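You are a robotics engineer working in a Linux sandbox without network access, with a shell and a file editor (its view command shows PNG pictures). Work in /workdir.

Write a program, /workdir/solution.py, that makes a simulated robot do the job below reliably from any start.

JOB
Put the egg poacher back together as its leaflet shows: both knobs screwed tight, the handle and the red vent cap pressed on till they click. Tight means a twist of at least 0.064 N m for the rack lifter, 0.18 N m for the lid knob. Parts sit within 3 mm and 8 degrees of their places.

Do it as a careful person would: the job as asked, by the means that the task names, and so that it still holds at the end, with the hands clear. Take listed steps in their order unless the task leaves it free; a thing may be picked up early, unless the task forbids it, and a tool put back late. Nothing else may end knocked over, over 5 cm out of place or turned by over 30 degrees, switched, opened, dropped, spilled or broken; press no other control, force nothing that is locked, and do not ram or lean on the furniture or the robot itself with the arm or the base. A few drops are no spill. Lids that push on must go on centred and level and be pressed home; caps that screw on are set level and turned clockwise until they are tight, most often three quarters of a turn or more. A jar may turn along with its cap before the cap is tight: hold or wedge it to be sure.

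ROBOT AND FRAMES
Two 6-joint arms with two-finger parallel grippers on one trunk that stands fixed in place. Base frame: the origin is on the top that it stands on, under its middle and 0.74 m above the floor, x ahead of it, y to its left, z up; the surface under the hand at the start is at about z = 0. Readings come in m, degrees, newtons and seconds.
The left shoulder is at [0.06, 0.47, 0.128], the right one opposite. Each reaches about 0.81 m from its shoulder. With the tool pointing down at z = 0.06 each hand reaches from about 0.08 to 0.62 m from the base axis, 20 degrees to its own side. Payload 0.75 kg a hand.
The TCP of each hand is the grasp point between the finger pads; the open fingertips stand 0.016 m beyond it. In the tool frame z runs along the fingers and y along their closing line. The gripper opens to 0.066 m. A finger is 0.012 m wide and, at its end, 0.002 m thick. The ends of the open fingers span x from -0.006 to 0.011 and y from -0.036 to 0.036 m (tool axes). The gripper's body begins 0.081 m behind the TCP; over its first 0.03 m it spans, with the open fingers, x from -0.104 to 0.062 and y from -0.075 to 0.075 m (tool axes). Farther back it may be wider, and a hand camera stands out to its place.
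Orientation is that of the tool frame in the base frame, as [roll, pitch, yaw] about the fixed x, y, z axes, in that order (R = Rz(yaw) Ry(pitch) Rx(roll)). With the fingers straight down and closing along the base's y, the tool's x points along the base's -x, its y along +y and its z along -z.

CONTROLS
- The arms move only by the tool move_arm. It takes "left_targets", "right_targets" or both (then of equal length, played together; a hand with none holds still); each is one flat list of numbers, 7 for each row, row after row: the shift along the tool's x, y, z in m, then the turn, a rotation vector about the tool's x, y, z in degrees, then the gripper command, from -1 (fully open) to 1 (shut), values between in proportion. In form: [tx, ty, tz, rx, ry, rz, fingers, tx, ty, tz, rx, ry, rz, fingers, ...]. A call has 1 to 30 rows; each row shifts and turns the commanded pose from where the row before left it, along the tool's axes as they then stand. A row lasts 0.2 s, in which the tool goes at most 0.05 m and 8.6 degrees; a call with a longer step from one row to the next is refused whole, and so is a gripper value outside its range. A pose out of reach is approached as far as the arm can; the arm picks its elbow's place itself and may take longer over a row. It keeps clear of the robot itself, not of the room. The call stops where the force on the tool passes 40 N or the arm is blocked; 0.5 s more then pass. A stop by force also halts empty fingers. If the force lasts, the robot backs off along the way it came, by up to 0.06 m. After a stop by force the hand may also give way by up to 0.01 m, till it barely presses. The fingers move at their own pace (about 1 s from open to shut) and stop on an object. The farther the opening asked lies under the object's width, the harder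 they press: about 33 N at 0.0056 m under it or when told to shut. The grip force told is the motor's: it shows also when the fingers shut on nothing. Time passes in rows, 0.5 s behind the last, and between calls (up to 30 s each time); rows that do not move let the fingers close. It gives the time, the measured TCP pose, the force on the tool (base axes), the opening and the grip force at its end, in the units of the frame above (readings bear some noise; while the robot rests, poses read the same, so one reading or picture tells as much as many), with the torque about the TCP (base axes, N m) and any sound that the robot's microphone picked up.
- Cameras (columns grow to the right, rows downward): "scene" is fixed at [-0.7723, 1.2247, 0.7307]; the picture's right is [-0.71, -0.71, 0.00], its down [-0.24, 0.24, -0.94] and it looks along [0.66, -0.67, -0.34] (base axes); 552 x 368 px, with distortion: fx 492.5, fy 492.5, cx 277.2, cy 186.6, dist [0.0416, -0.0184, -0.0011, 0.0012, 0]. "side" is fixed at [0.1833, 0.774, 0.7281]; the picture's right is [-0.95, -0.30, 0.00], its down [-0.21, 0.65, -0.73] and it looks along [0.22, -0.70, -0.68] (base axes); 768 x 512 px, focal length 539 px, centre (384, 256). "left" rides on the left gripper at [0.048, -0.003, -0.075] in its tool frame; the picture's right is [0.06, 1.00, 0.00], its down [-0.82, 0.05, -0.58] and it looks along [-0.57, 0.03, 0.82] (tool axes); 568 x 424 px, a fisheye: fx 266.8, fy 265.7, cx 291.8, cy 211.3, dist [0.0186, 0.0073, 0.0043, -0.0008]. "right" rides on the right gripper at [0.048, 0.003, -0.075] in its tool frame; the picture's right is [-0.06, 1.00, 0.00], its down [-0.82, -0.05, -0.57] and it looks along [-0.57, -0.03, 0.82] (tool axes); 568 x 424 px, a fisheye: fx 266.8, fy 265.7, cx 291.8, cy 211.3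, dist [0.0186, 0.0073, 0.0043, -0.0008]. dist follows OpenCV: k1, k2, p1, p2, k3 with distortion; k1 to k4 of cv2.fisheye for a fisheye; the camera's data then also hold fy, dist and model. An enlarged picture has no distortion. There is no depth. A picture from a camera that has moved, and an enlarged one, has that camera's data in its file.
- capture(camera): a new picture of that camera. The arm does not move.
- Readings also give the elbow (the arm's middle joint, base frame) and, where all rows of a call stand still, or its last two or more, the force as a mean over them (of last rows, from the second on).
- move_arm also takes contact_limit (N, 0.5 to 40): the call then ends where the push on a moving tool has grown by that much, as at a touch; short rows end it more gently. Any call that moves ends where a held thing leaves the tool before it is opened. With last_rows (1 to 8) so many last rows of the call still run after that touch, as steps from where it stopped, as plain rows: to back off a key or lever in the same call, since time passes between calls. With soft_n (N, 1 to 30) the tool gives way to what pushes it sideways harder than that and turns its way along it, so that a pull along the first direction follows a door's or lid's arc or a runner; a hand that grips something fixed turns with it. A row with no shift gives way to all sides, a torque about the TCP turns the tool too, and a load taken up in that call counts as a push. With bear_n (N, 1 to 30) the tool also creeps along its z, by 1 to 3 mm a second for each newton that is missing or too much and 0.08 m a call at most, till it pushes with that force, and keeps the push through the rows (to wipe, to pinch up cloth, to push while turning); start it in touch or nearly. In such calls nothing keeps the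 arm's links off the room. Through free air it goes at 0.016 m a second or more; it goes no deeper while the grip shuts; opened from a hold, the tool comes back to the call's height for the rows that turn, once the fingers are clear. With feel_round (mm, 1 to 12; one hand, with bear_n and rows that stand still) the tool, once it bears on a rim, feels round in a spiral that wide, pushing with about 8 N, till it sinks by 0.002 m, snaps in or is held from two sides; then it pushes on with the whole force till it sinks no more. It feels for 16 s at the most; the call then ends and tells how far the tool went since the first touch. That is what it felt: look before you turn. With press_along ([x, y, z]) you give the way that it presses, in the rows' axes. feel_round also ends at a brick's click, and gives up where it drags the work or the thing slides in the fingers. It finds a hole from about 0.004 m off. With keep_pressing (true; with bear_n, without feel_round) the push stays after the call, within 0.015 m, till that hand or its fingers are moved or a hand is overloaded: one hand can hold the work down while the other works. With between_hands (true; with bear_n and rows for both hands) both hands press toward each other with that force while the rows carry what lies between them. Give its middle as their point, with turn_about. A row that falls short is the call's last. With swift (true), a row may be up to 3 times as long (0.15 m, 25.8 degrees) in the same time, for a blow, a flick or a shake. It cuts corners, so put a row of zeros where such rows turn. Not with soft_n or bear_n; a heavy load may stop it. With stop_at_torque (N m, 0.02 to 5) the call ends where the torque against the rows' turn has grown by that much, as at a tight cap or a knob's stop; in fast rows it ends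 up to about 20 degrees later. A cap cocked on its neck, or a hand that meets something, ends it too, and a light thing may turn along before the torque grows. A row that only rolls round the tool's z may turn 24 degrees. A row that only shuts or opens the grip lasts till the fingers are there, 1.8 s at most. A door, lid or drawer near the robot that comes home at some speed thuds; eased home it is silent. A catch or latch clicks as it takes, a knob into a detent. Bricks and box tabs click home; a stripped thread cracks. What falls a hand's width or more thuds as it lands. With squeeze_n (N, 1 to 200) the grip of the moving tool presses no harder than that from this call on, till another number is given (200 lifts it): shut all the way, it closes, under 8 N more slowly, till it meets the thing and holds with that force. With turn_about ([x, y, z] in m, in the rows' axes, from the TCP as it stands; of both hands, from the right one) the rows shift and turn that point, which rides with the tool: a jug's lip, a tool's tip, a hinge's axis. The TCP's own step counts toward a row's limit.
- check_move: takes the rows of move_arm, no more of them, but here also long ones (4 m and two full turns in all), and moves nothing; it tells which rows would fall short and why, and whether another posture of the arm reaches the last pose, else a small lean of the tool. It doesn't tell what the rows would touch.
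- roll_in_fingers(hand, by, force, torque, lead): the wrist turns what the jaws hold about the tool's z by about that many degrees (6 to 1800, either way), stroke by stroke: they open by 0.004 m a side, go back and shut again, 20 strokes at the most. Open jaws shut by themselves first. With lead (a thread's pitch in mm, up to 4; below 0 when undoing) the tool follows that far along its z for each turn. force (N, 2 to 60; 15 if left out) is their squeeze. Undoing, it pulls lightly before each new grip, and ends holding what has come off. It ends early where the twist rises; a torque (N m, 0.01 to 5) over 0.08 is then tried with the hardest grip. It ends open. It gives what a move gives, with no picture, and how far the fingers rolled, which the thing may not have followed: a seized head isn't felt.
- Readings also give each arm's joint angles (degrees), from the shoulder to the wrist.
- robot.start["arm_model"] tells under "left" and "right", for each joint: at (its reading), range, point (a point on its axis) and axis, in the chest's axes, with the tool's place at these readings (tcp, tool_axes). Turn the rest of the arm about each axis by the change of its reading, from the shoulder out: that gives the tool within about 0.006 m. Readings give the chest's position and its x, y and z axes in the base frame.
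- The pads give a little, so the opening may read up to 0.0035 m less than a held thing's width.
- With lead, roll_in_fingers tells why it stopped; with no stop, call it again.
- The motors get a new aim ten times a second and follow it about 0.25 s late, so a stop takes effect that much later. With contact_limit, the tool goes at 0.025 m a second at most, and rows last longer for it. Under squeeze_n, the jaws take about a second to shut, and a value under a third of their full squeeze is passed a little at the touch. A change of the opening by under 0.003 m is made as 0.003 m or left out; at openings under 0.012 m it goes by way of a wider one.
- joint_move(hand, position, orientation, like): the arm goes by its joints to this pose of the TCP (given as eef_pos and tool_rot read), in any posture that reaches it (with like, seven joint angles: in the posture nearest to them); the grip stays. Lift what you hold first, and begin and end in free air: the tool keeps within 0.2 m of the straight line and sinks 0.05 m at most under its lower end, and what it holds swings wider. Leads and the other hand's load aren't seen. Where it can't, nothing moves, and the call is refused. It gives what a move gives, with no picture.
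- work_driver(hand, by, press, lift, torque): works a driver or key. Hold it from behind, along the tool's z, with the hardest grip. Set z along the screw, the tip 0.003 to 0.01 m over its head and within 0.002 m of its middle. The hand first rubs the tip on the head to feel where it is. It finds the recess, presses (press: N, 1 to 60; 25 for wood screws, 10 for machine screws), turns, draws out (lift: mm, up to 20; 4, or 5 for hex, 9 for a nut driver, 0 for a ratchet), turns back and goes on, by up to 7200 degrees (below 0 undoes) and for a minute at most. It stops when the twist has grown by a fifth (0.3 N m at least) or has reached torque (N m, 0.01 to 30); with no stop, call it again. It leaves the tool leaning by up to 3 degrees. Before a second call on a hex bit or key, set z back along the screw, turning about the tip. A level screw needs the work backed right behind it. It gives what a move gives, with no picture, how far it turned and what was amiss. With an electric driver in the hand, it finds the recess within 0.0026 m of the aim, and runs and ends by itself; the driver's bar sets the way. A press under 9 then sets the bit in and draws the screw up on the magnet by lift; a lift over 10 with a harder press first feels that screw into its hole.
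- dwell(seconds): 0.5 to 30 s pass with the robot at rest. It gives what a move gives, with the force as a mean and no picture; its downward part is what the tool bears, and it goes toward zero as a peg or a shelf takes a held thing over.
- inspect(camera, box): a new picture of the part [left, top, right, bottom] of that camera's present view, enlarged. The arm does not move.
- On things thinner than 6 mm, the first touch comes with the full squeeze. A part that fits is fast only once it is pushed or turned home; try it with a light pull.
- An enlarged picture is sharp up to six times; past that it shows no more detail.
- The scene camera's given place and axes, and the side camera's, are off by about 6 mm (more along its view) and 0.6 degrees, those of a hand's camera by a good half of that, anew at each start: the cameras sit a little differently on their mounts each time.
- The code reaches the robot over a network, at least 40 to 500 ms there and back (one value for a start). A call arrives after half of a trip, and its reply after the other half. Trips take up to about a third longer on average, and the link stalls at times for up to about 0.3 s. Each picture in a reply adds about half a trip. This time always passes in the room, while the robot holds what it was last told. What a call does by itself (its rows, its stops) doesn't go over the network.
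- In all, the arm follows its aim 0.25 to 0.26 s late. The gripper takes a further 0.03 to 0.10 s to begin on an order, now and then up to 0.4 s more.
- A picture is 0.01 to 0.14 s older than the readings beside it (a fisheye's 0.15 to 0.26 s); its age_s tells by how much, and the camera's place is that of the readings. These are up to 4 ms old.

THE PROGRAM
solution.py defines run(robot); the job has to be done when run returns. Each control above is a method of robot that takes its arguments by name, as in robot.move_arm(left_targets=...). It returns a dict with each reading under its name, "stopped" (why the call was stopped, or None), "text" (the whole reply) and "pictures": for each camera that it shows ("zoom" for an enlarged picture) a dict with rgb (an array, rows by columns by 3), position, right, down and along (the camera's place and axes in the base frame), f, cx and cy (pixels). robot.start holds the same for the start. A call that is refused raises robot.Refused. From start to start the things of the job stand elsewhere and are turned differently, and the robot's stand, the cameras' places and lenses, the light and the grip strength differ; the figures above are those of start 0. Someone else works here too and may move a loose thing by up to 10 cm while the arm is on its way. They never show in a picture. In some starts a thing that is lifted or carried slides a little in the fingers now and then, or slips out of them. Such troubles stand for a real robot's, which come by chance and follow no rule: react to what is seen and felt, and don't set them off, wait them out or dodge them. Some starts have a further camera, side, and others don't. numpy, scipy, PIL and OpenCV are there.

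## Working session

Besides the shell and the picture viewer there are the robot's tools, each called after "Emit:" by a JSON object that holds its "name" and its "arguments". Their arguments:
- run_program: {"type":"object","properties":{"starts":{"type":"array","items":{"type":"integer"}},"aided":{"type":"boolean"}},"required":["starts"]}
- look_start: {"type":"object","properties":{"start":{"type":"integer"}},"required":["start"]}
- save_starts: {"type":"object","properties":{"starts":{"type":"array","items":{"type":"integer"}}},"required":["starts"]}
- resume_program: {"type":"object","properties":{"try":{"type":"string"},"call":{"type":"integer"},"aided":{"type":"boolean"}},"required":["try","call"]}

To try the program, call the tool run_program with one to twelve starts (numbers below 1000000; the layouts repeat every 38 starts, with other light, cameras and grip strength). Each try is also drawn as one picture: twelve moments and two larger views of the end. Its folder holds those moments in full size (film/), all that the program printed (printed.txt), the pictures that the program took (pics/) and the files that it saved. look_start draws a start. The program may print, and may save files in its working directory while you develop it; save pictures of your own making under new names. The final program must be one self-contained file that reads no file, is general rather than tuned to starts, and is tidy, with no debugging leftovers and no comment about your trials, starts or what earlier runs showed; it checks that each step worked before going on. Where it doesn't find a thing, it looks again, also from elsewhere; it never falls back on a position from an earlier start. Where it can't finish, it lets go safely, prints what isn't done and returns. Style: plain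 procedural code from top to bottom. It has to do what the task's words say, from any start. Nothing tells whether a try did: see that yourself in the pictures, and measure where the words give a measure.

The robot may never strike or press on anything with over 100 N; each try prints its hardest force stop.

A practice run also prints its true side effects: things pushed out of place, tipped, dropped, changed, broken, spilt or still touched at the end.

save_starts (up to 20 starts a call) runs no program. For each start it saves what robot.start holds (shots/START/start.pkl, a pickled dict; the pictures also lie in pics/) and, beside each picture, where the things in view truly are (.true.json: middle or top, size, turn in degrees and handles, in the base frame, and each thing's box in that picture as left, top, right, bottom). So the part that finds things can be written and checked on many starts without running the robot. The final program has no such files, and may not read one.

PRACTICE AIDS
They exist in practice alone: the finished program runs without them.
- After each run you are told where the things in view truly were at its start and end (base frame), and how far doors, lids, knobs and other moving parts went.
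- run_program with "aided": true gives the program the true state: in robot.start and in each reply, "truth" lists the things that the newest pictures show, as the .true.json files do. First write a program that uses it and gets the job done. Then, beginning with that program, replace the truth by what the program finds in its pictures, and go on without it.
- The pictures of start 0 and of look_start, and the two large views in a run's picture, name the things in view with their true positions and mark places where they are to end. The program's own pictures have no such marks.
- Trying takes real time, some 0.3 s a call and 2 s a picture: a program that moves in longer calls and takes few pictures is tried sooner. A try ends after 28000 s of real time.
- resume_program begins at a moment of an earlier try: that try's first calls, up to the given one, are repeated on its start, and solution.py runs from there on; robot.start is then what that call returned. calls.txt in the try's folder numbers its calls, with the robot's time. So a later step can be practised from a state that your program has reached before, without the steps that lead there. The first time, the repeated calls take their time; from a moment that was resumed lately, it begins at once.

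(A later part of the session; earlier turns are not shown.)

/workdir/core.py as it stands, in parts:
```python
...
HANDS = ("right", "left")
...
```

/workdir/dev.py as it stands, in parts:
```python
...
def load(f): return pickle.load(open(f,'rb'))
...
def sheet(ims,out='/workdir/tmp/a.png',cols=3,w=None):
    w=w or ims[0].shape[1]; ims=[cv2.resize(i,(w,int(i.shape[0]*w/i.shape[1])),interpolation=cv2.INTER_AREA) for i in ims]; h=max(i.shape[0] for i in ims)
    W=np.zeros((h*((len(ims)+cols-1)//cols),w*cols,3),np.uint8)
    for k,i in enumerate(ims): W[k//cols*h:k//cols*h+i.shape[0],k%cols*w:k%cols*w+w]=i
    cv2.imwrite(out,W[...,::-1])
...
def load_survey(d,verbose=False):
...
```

View /workdir/tmp/a.png

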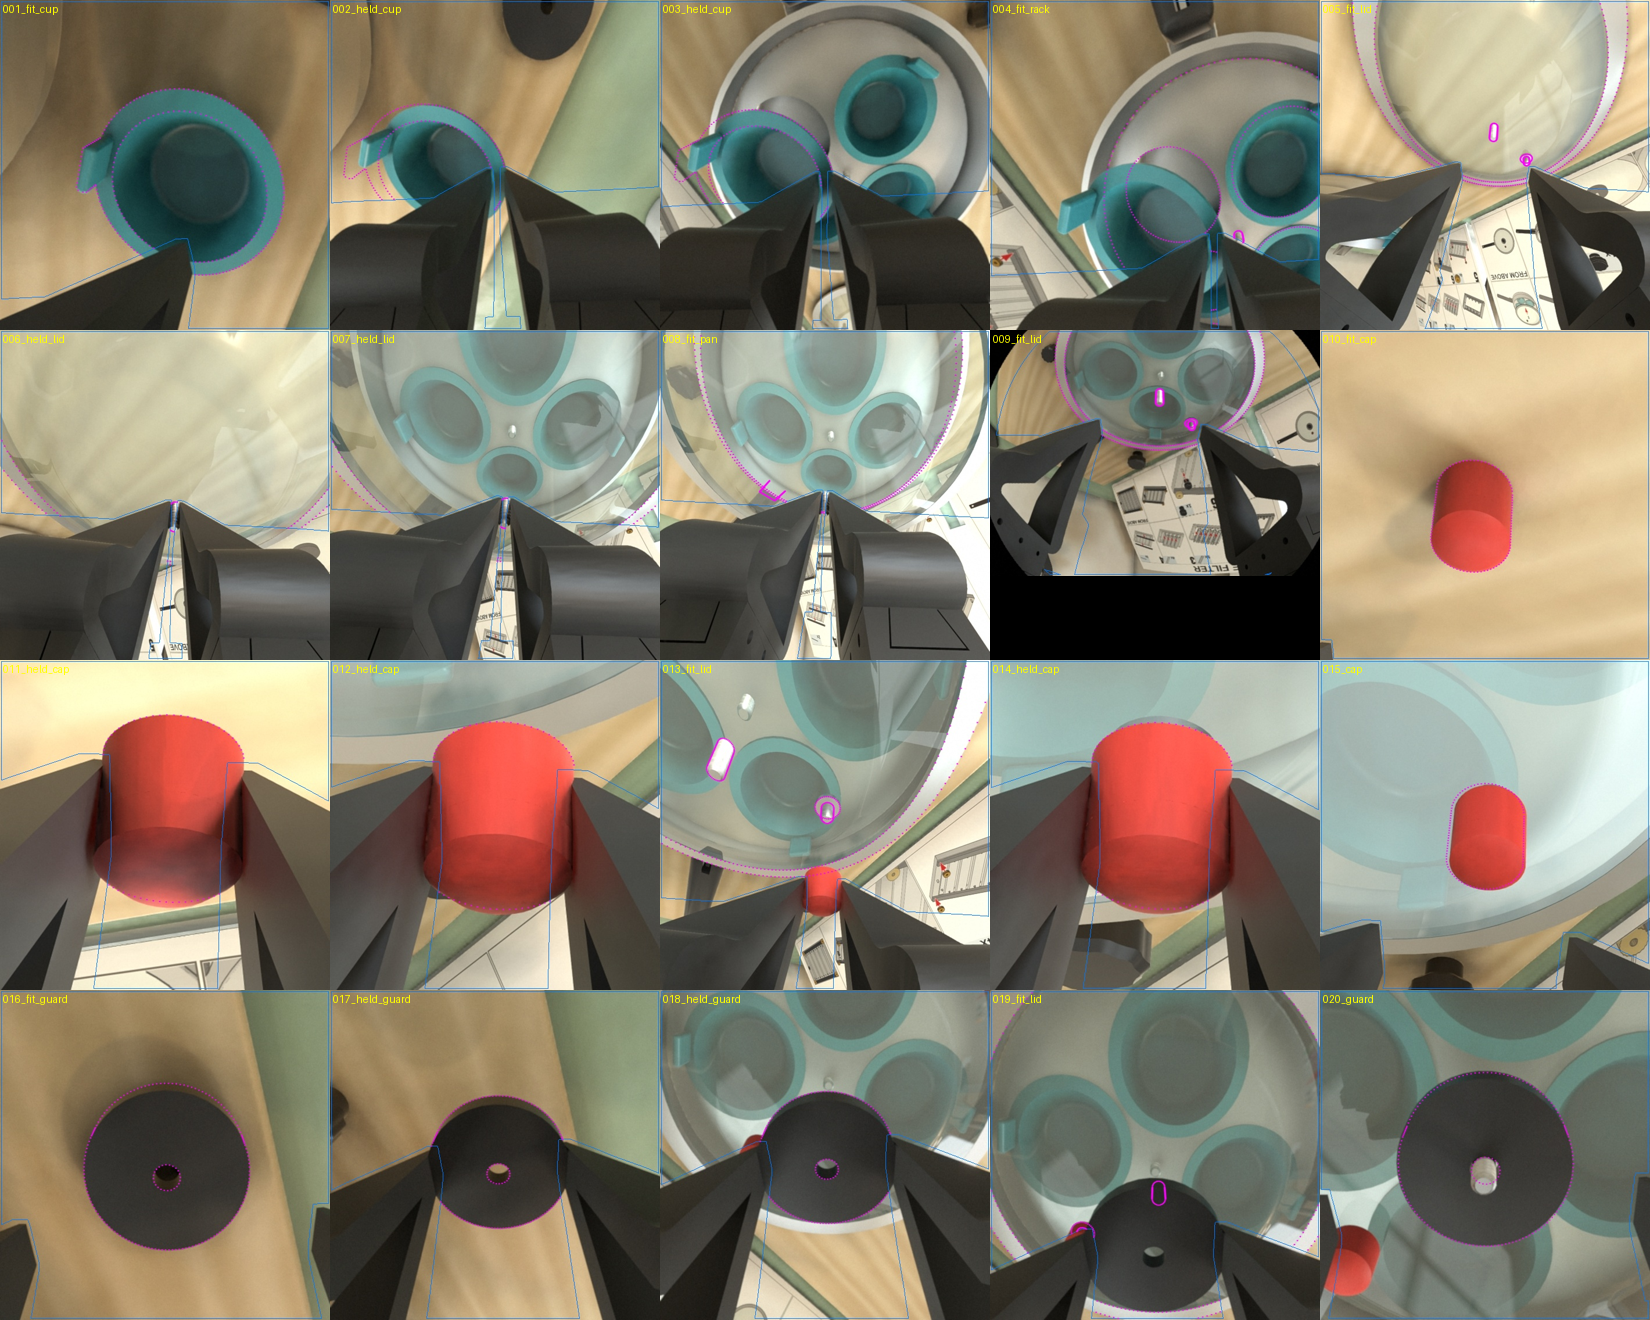

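```bash
cd /workdir
cat > tmp/col.py <<'EOF'
from dev import *
rows=[]
for s in list(range(28))+list(range(38,58)):
    S=load(f'shots/{s}/start.pkl')
    for h in HANDS:
        rgb=S['pictures'][h]['rgb'].astype(float)
        J=json.load(open(glob.glob(f'shots/{s}/pics/*{h}.true.json')[0]))['things']
        m=rgb[:200].reshape(-1,3)
        wood=m[(m[:,0]>m[:,1]*1.08)&(m[:,0]<m[:,1]*1.5)&(m[:,1]>m[:,2]*1.2)&(m[:,0]>90)]
        for t in J:
            k=t['name'].split()[-1]; l,tp,r,b=t['box']
            if k in('cup','cap','knob','lifter','guard','handle') and b<215 and l>60 and r<500 and tp>2:
                cx,cy=(l+r)//2,(tp+b)//2; d=1 if k!='cup' else 6
                rows.append((k,s,h,np.median(rgb[cy-d:cy+d+1,cx-d:cx+d+1].reshape(-1,3),0),np.median(wood,0)))
for k in ('cup','cap','knob','lifter','guard','handle'):
    R=[r for r in rows if r[0]==k]
    if not R: continue
    c=np.array([r[3] for r in R]); w=np.array([r[4] for r in R])
    print(k,len(R),'rgb pct',np.percentile(c,[5,50,95],axis=0).round().tolist(),'rel',np.percentile(c/w,[5,50,95],axis=0).round(2).tolist())
w=np.array([r[4] for r in rows]); print('wood',np.percentile(w,[0,5,50,95,100],axis=0).tolist(), np.percentile(w/w[:,1:2],[0,50,100],axis=0).round(2).tolist())
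EOF
PYTHONPATH=. python3 tmp/col.py
cat > tmp/v1.py <<'EOF'
from dev import *
V,T,tr=load_survey('runs/011_start9',True)
sheet([v.rgb[:260] for v in V],cols=4,w=480)
EOF
PYTHONPATH=. python3 tmp/v1.py
```

```text
Traceback (most recent call last):
  File "/workdir/tmp/col.py", line 1, in <module>
    from dev import *
  File "/workdir/dev.py", line 3, in <module>
    from core import *
  File "/workdir/core.py", line 8, in <module>
    import cv2
ModuleNotFoundError: No module named 'cv2'
Traceback (most recent call last):
  File "/workdir/tmp/v1.py", line 1, in <module>
    from dev import *
  File "/workdir/dev.py", line 3, in <module>
    from core import *
  File "/workdir/core.py", line 8, in <module>
    import cv2
ModuleNotFoundError: No module named 'cv2'
```

View /workdir/tmp/a.png

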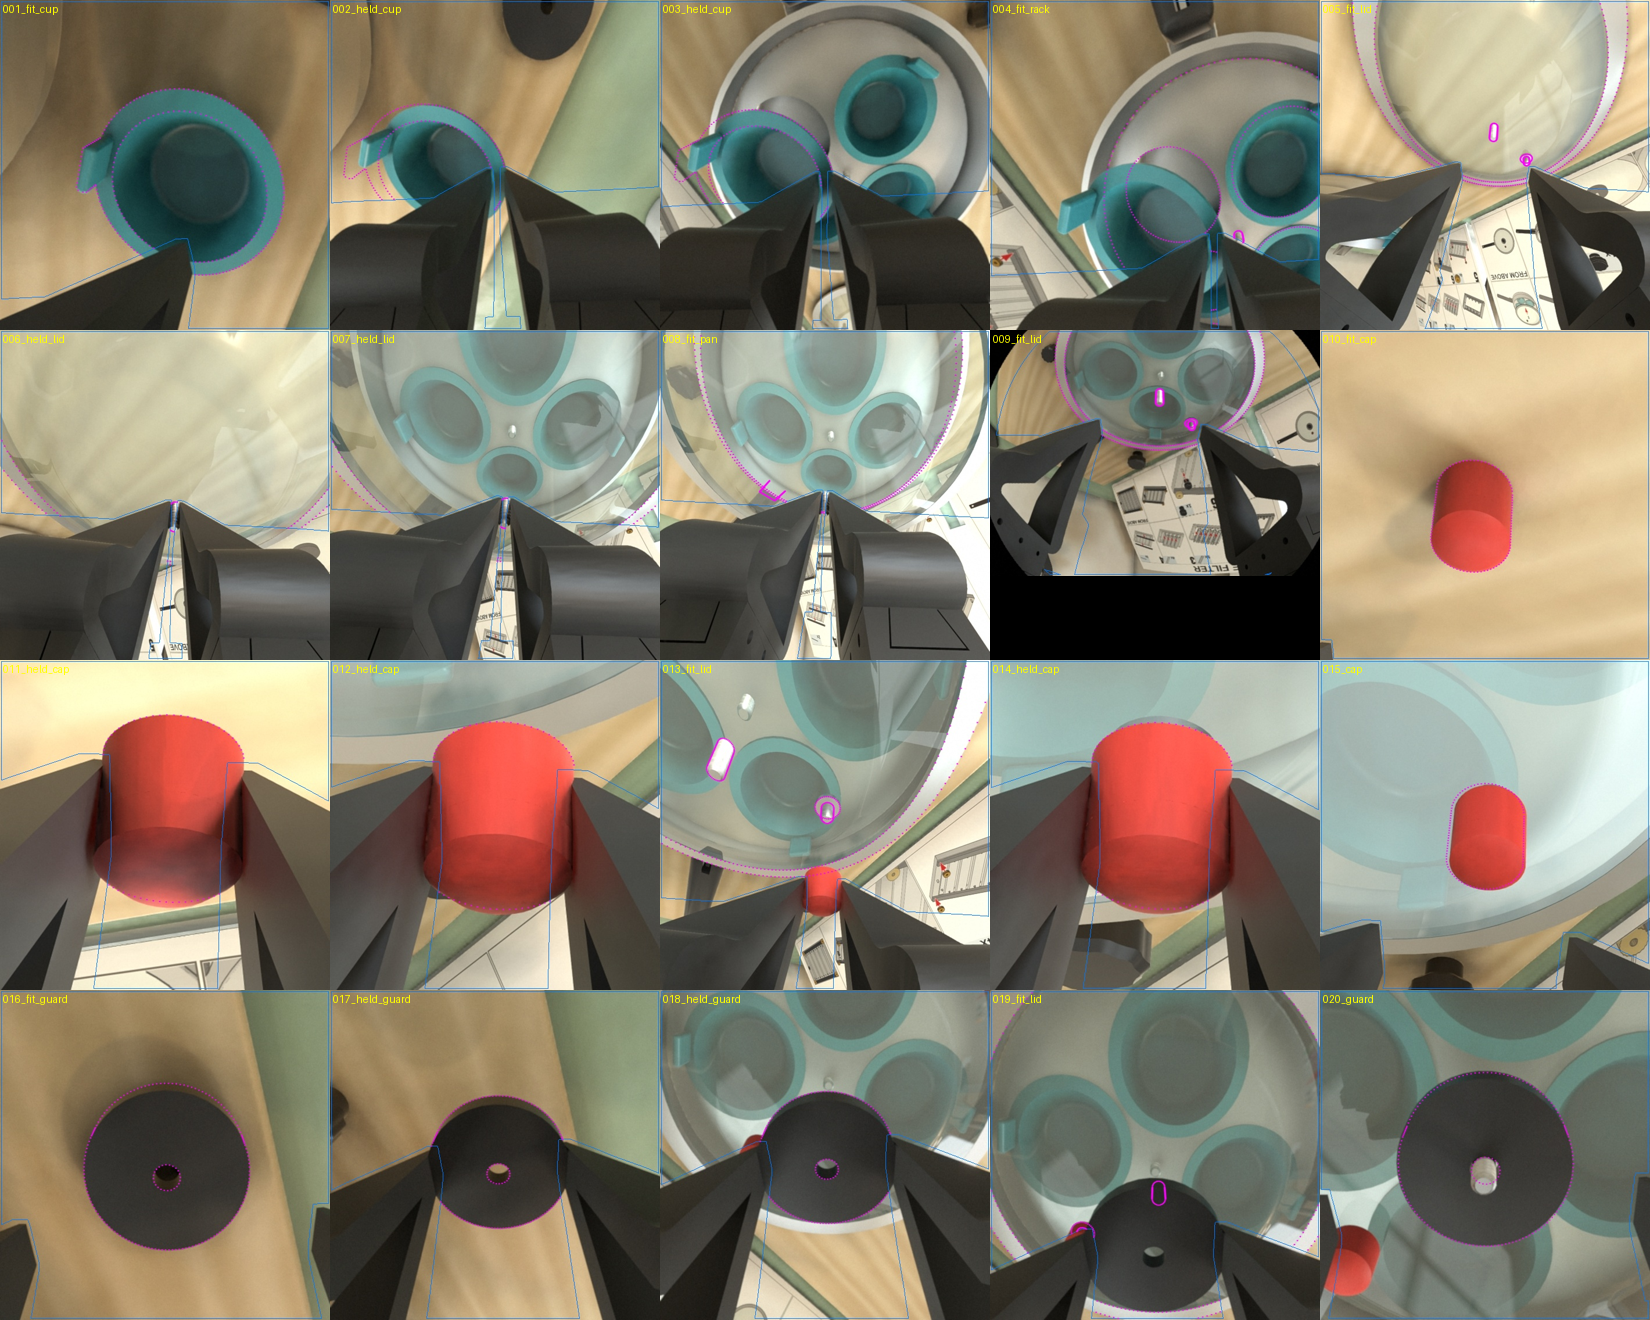

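```bash
cd /workdir; cat > py <<'EOF'
#!/bin/bash
cd /workdir; PYTHONPATH=$PYTHONPATH:/workdir exec python3 "$@"
EOF
chmod +x py; ./py tmp/col.py; rm tmp/a.png; ./py tmp/v1.py
```

```text
runs/011_start9 [0.92 0.73] 0.79 [351.21 -36.61   0.  ] -0.01
   right [-0.95 -0.38 -0.2   2.08  0.55  0.43] [-1.72 -3.72  6.1 ] [ 0.04 -0.16 -0.04]
   left [ 1.18  0.02 -0.5  -3.2   0.32  0.78] [ 4.29 -3.84  1.21] [-0.18 -0.4   0.02]Traceback (most recent call last):
  File "/workdir/tmp/col.py", line 11, in <module>
    k=t['name'].split()[-1]; l,tp,r,b=t['box']
                                      ~^^^^^^^
KeyError: 'box'
```

View /workdir/tmp/a.png

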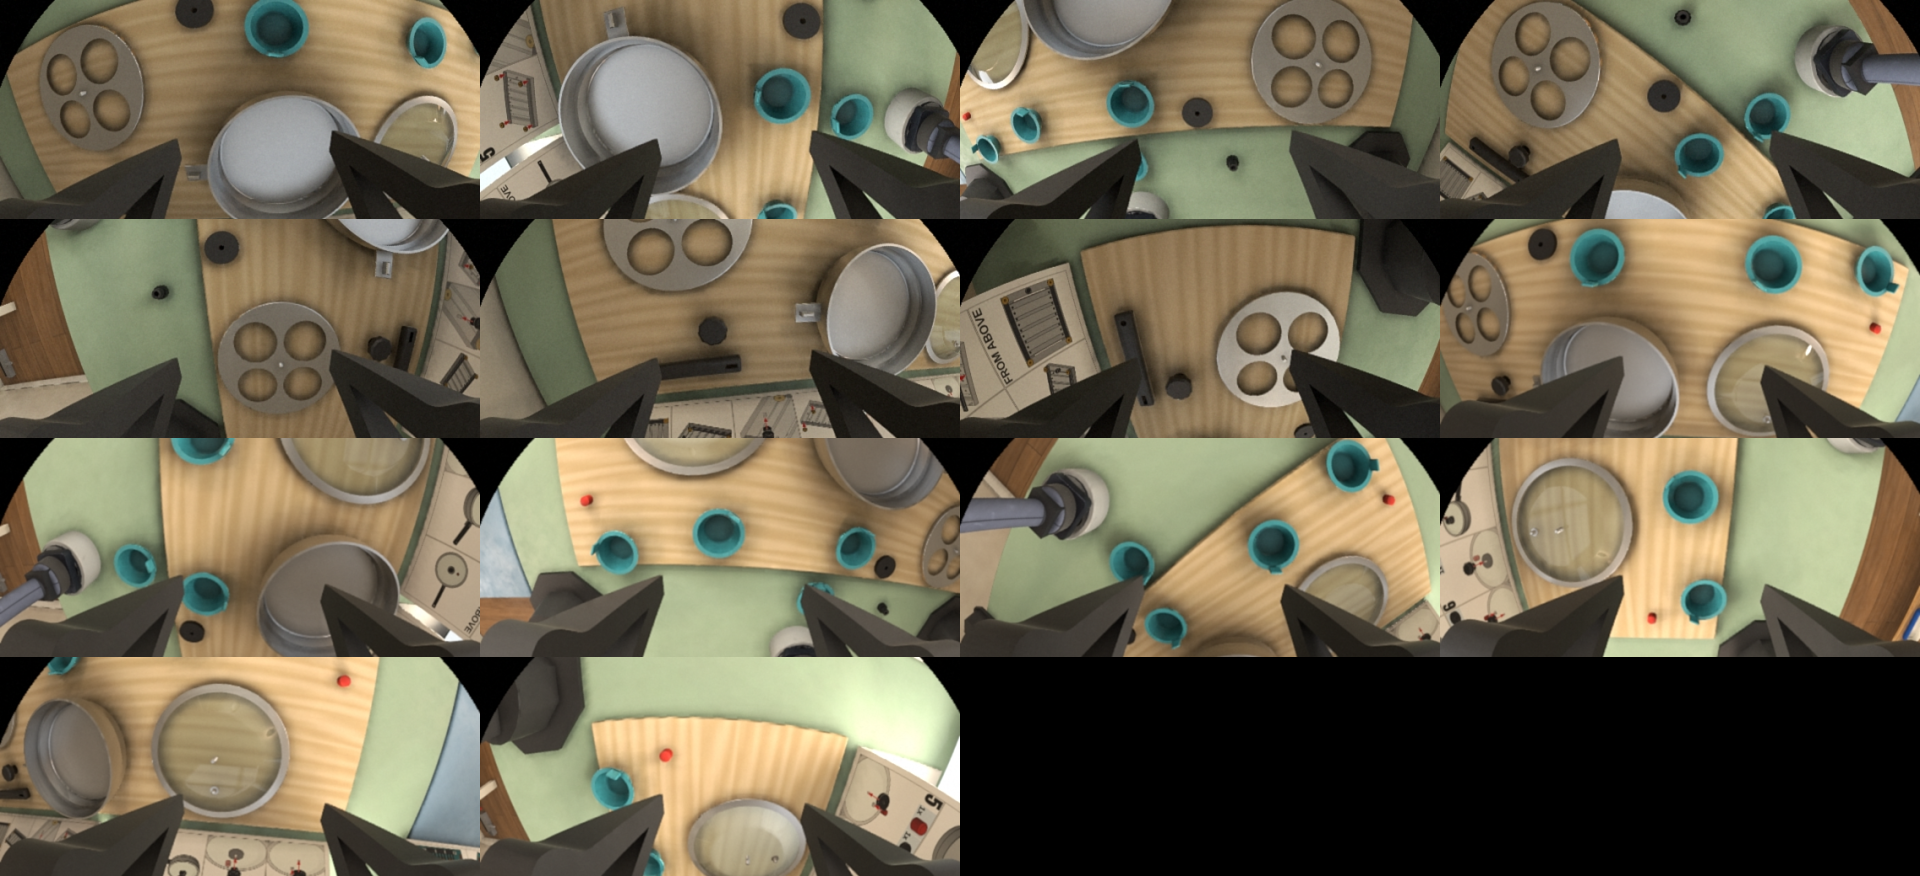

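```bash
cd /workdir; head -c 600 shots/0/pics/*right.true.json; echo; sed -i "s/l,tp,r,b=t\['box'\]/l,tp,r,b=[int(x) for x in next(v for kk,v in t.items() if 'box' in kk or 'pix' in kk)]/" tmp/col.py; ./py tmp/col.py
```

```text
{"time_s": 0.0, "things": [{"name": "poacher pan", "centre": [0.405, -0.031, 0.041], "size": [0.23, 0.199, 0.058], "yaw": -89.0, "tilt": 0, "foot_top_z": [0.012, 0.07], "box": [255, 114, 425, 250]}, {"name": "poacher rack", "centre": [0.278, -0.282, 0.022], "size": [0.186, 0.186, 0.02], "yaw": -89.0, "tilt": 0, "foot_top_z": [0.012, 0.032], "box": [89, 24, 227, 170]}, {"name": "poaching cup", "centre": [0.252, 0.402, 0.034], "size": [0.069, 0.066, 0.043], "yaw": -97.0, "tilt": 0, "foot_top_z": [0.012, 0.055], "box": [557, 75, 601, 135]}, {"name": "poaching cup", "centre": [0.231, 0.238, 0.034]Traceback (most recent call last):
  File "/workdir/tmp/col.py", line 11, in <module>
    k=t['name'].split()[-1]; l,tp,r,b=[int(x) for x in next(v for kk,v in t.items() if 'box' in kk or 'pix' in kk)]
                                                       ~~~~^^^^^^^^^^^^^^^^^^^^^^^^^^^^^^^^^^^^^^^^^^^^^^^^^^^^^^^
StopIteration
```

```bash
cd /workdir; sed -i "s/        for t in J:/        for t in [t for t in J if 'box' in t]:/" tmp/col.py; ./py tmp/col.py
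```

```text
cup 53 rgb pct [[23.0, 49.0, 47.0], [31.0, 58.0, 58.0], [41.0, 84.0, 86.0]] rel [[0.15, 0.38, 0.54], [0.21, 0.45, 0.63], [0.25, 0.54, 0.76]]
cap 38 rgb pct [[150.0, 46.0, 37.0], [186.0, 60.0, 48.0], [221.0, 69.0, 58.0]] rel [[0.99, 0.35, 0.38], [1.11, 0.4, 0.45], [1.34, 0.49, 0.54]]
knob 29 rgb pct [[30.0, 28.0, 22.0], [36.0, 34.0, 32.0], [50.0, 45.0, 40.0]] rel [[0.2, 0.22, 0.27], [0.25, 0.27, 0.34], [0.3, 0.32, 0.41]]
lifter 35 rgb pct [[29.0, 25.0, 19.0], [40.0, 36.0, 33.0], [57.0, 52.0, 49.0]] rel [[0.2, 0.22, 0.23], [0.27, 0.3, 0.36], [0.35, 0.39, 0.5]]
guard 5 rgb pct [[10.0, 8.0, 5.0], [26.0, 23.0, 17.0], [40.0, 39.0, 38.0]] rel [[0.05, 0.05, 0.04], [0.16, 0.18, 0.18], [0.2, 0.23, 0.28]]
handle 15 rgb pct [[26.0, 23.0, 19.0], [38.0, 34.0, 30.0], [56.0, 51.0, 48.0]] rel [[0.17, 0.18, 0.22], [0.25, 0.27, 0.35], [0.4, 0.43, 0.54]]
wood [[121.0, 100.0, 71.0], [124.0, 107.0, 75.7], [153.0, 130.0, 94.0], [193.0, 166.0, 122.89999999999995], [207.0, 182.0, 141.0]] [[1.1, 1.0, 0.67], [1.17, 1.0, 0.73], [1.4, 1.0, 0.79]]
```

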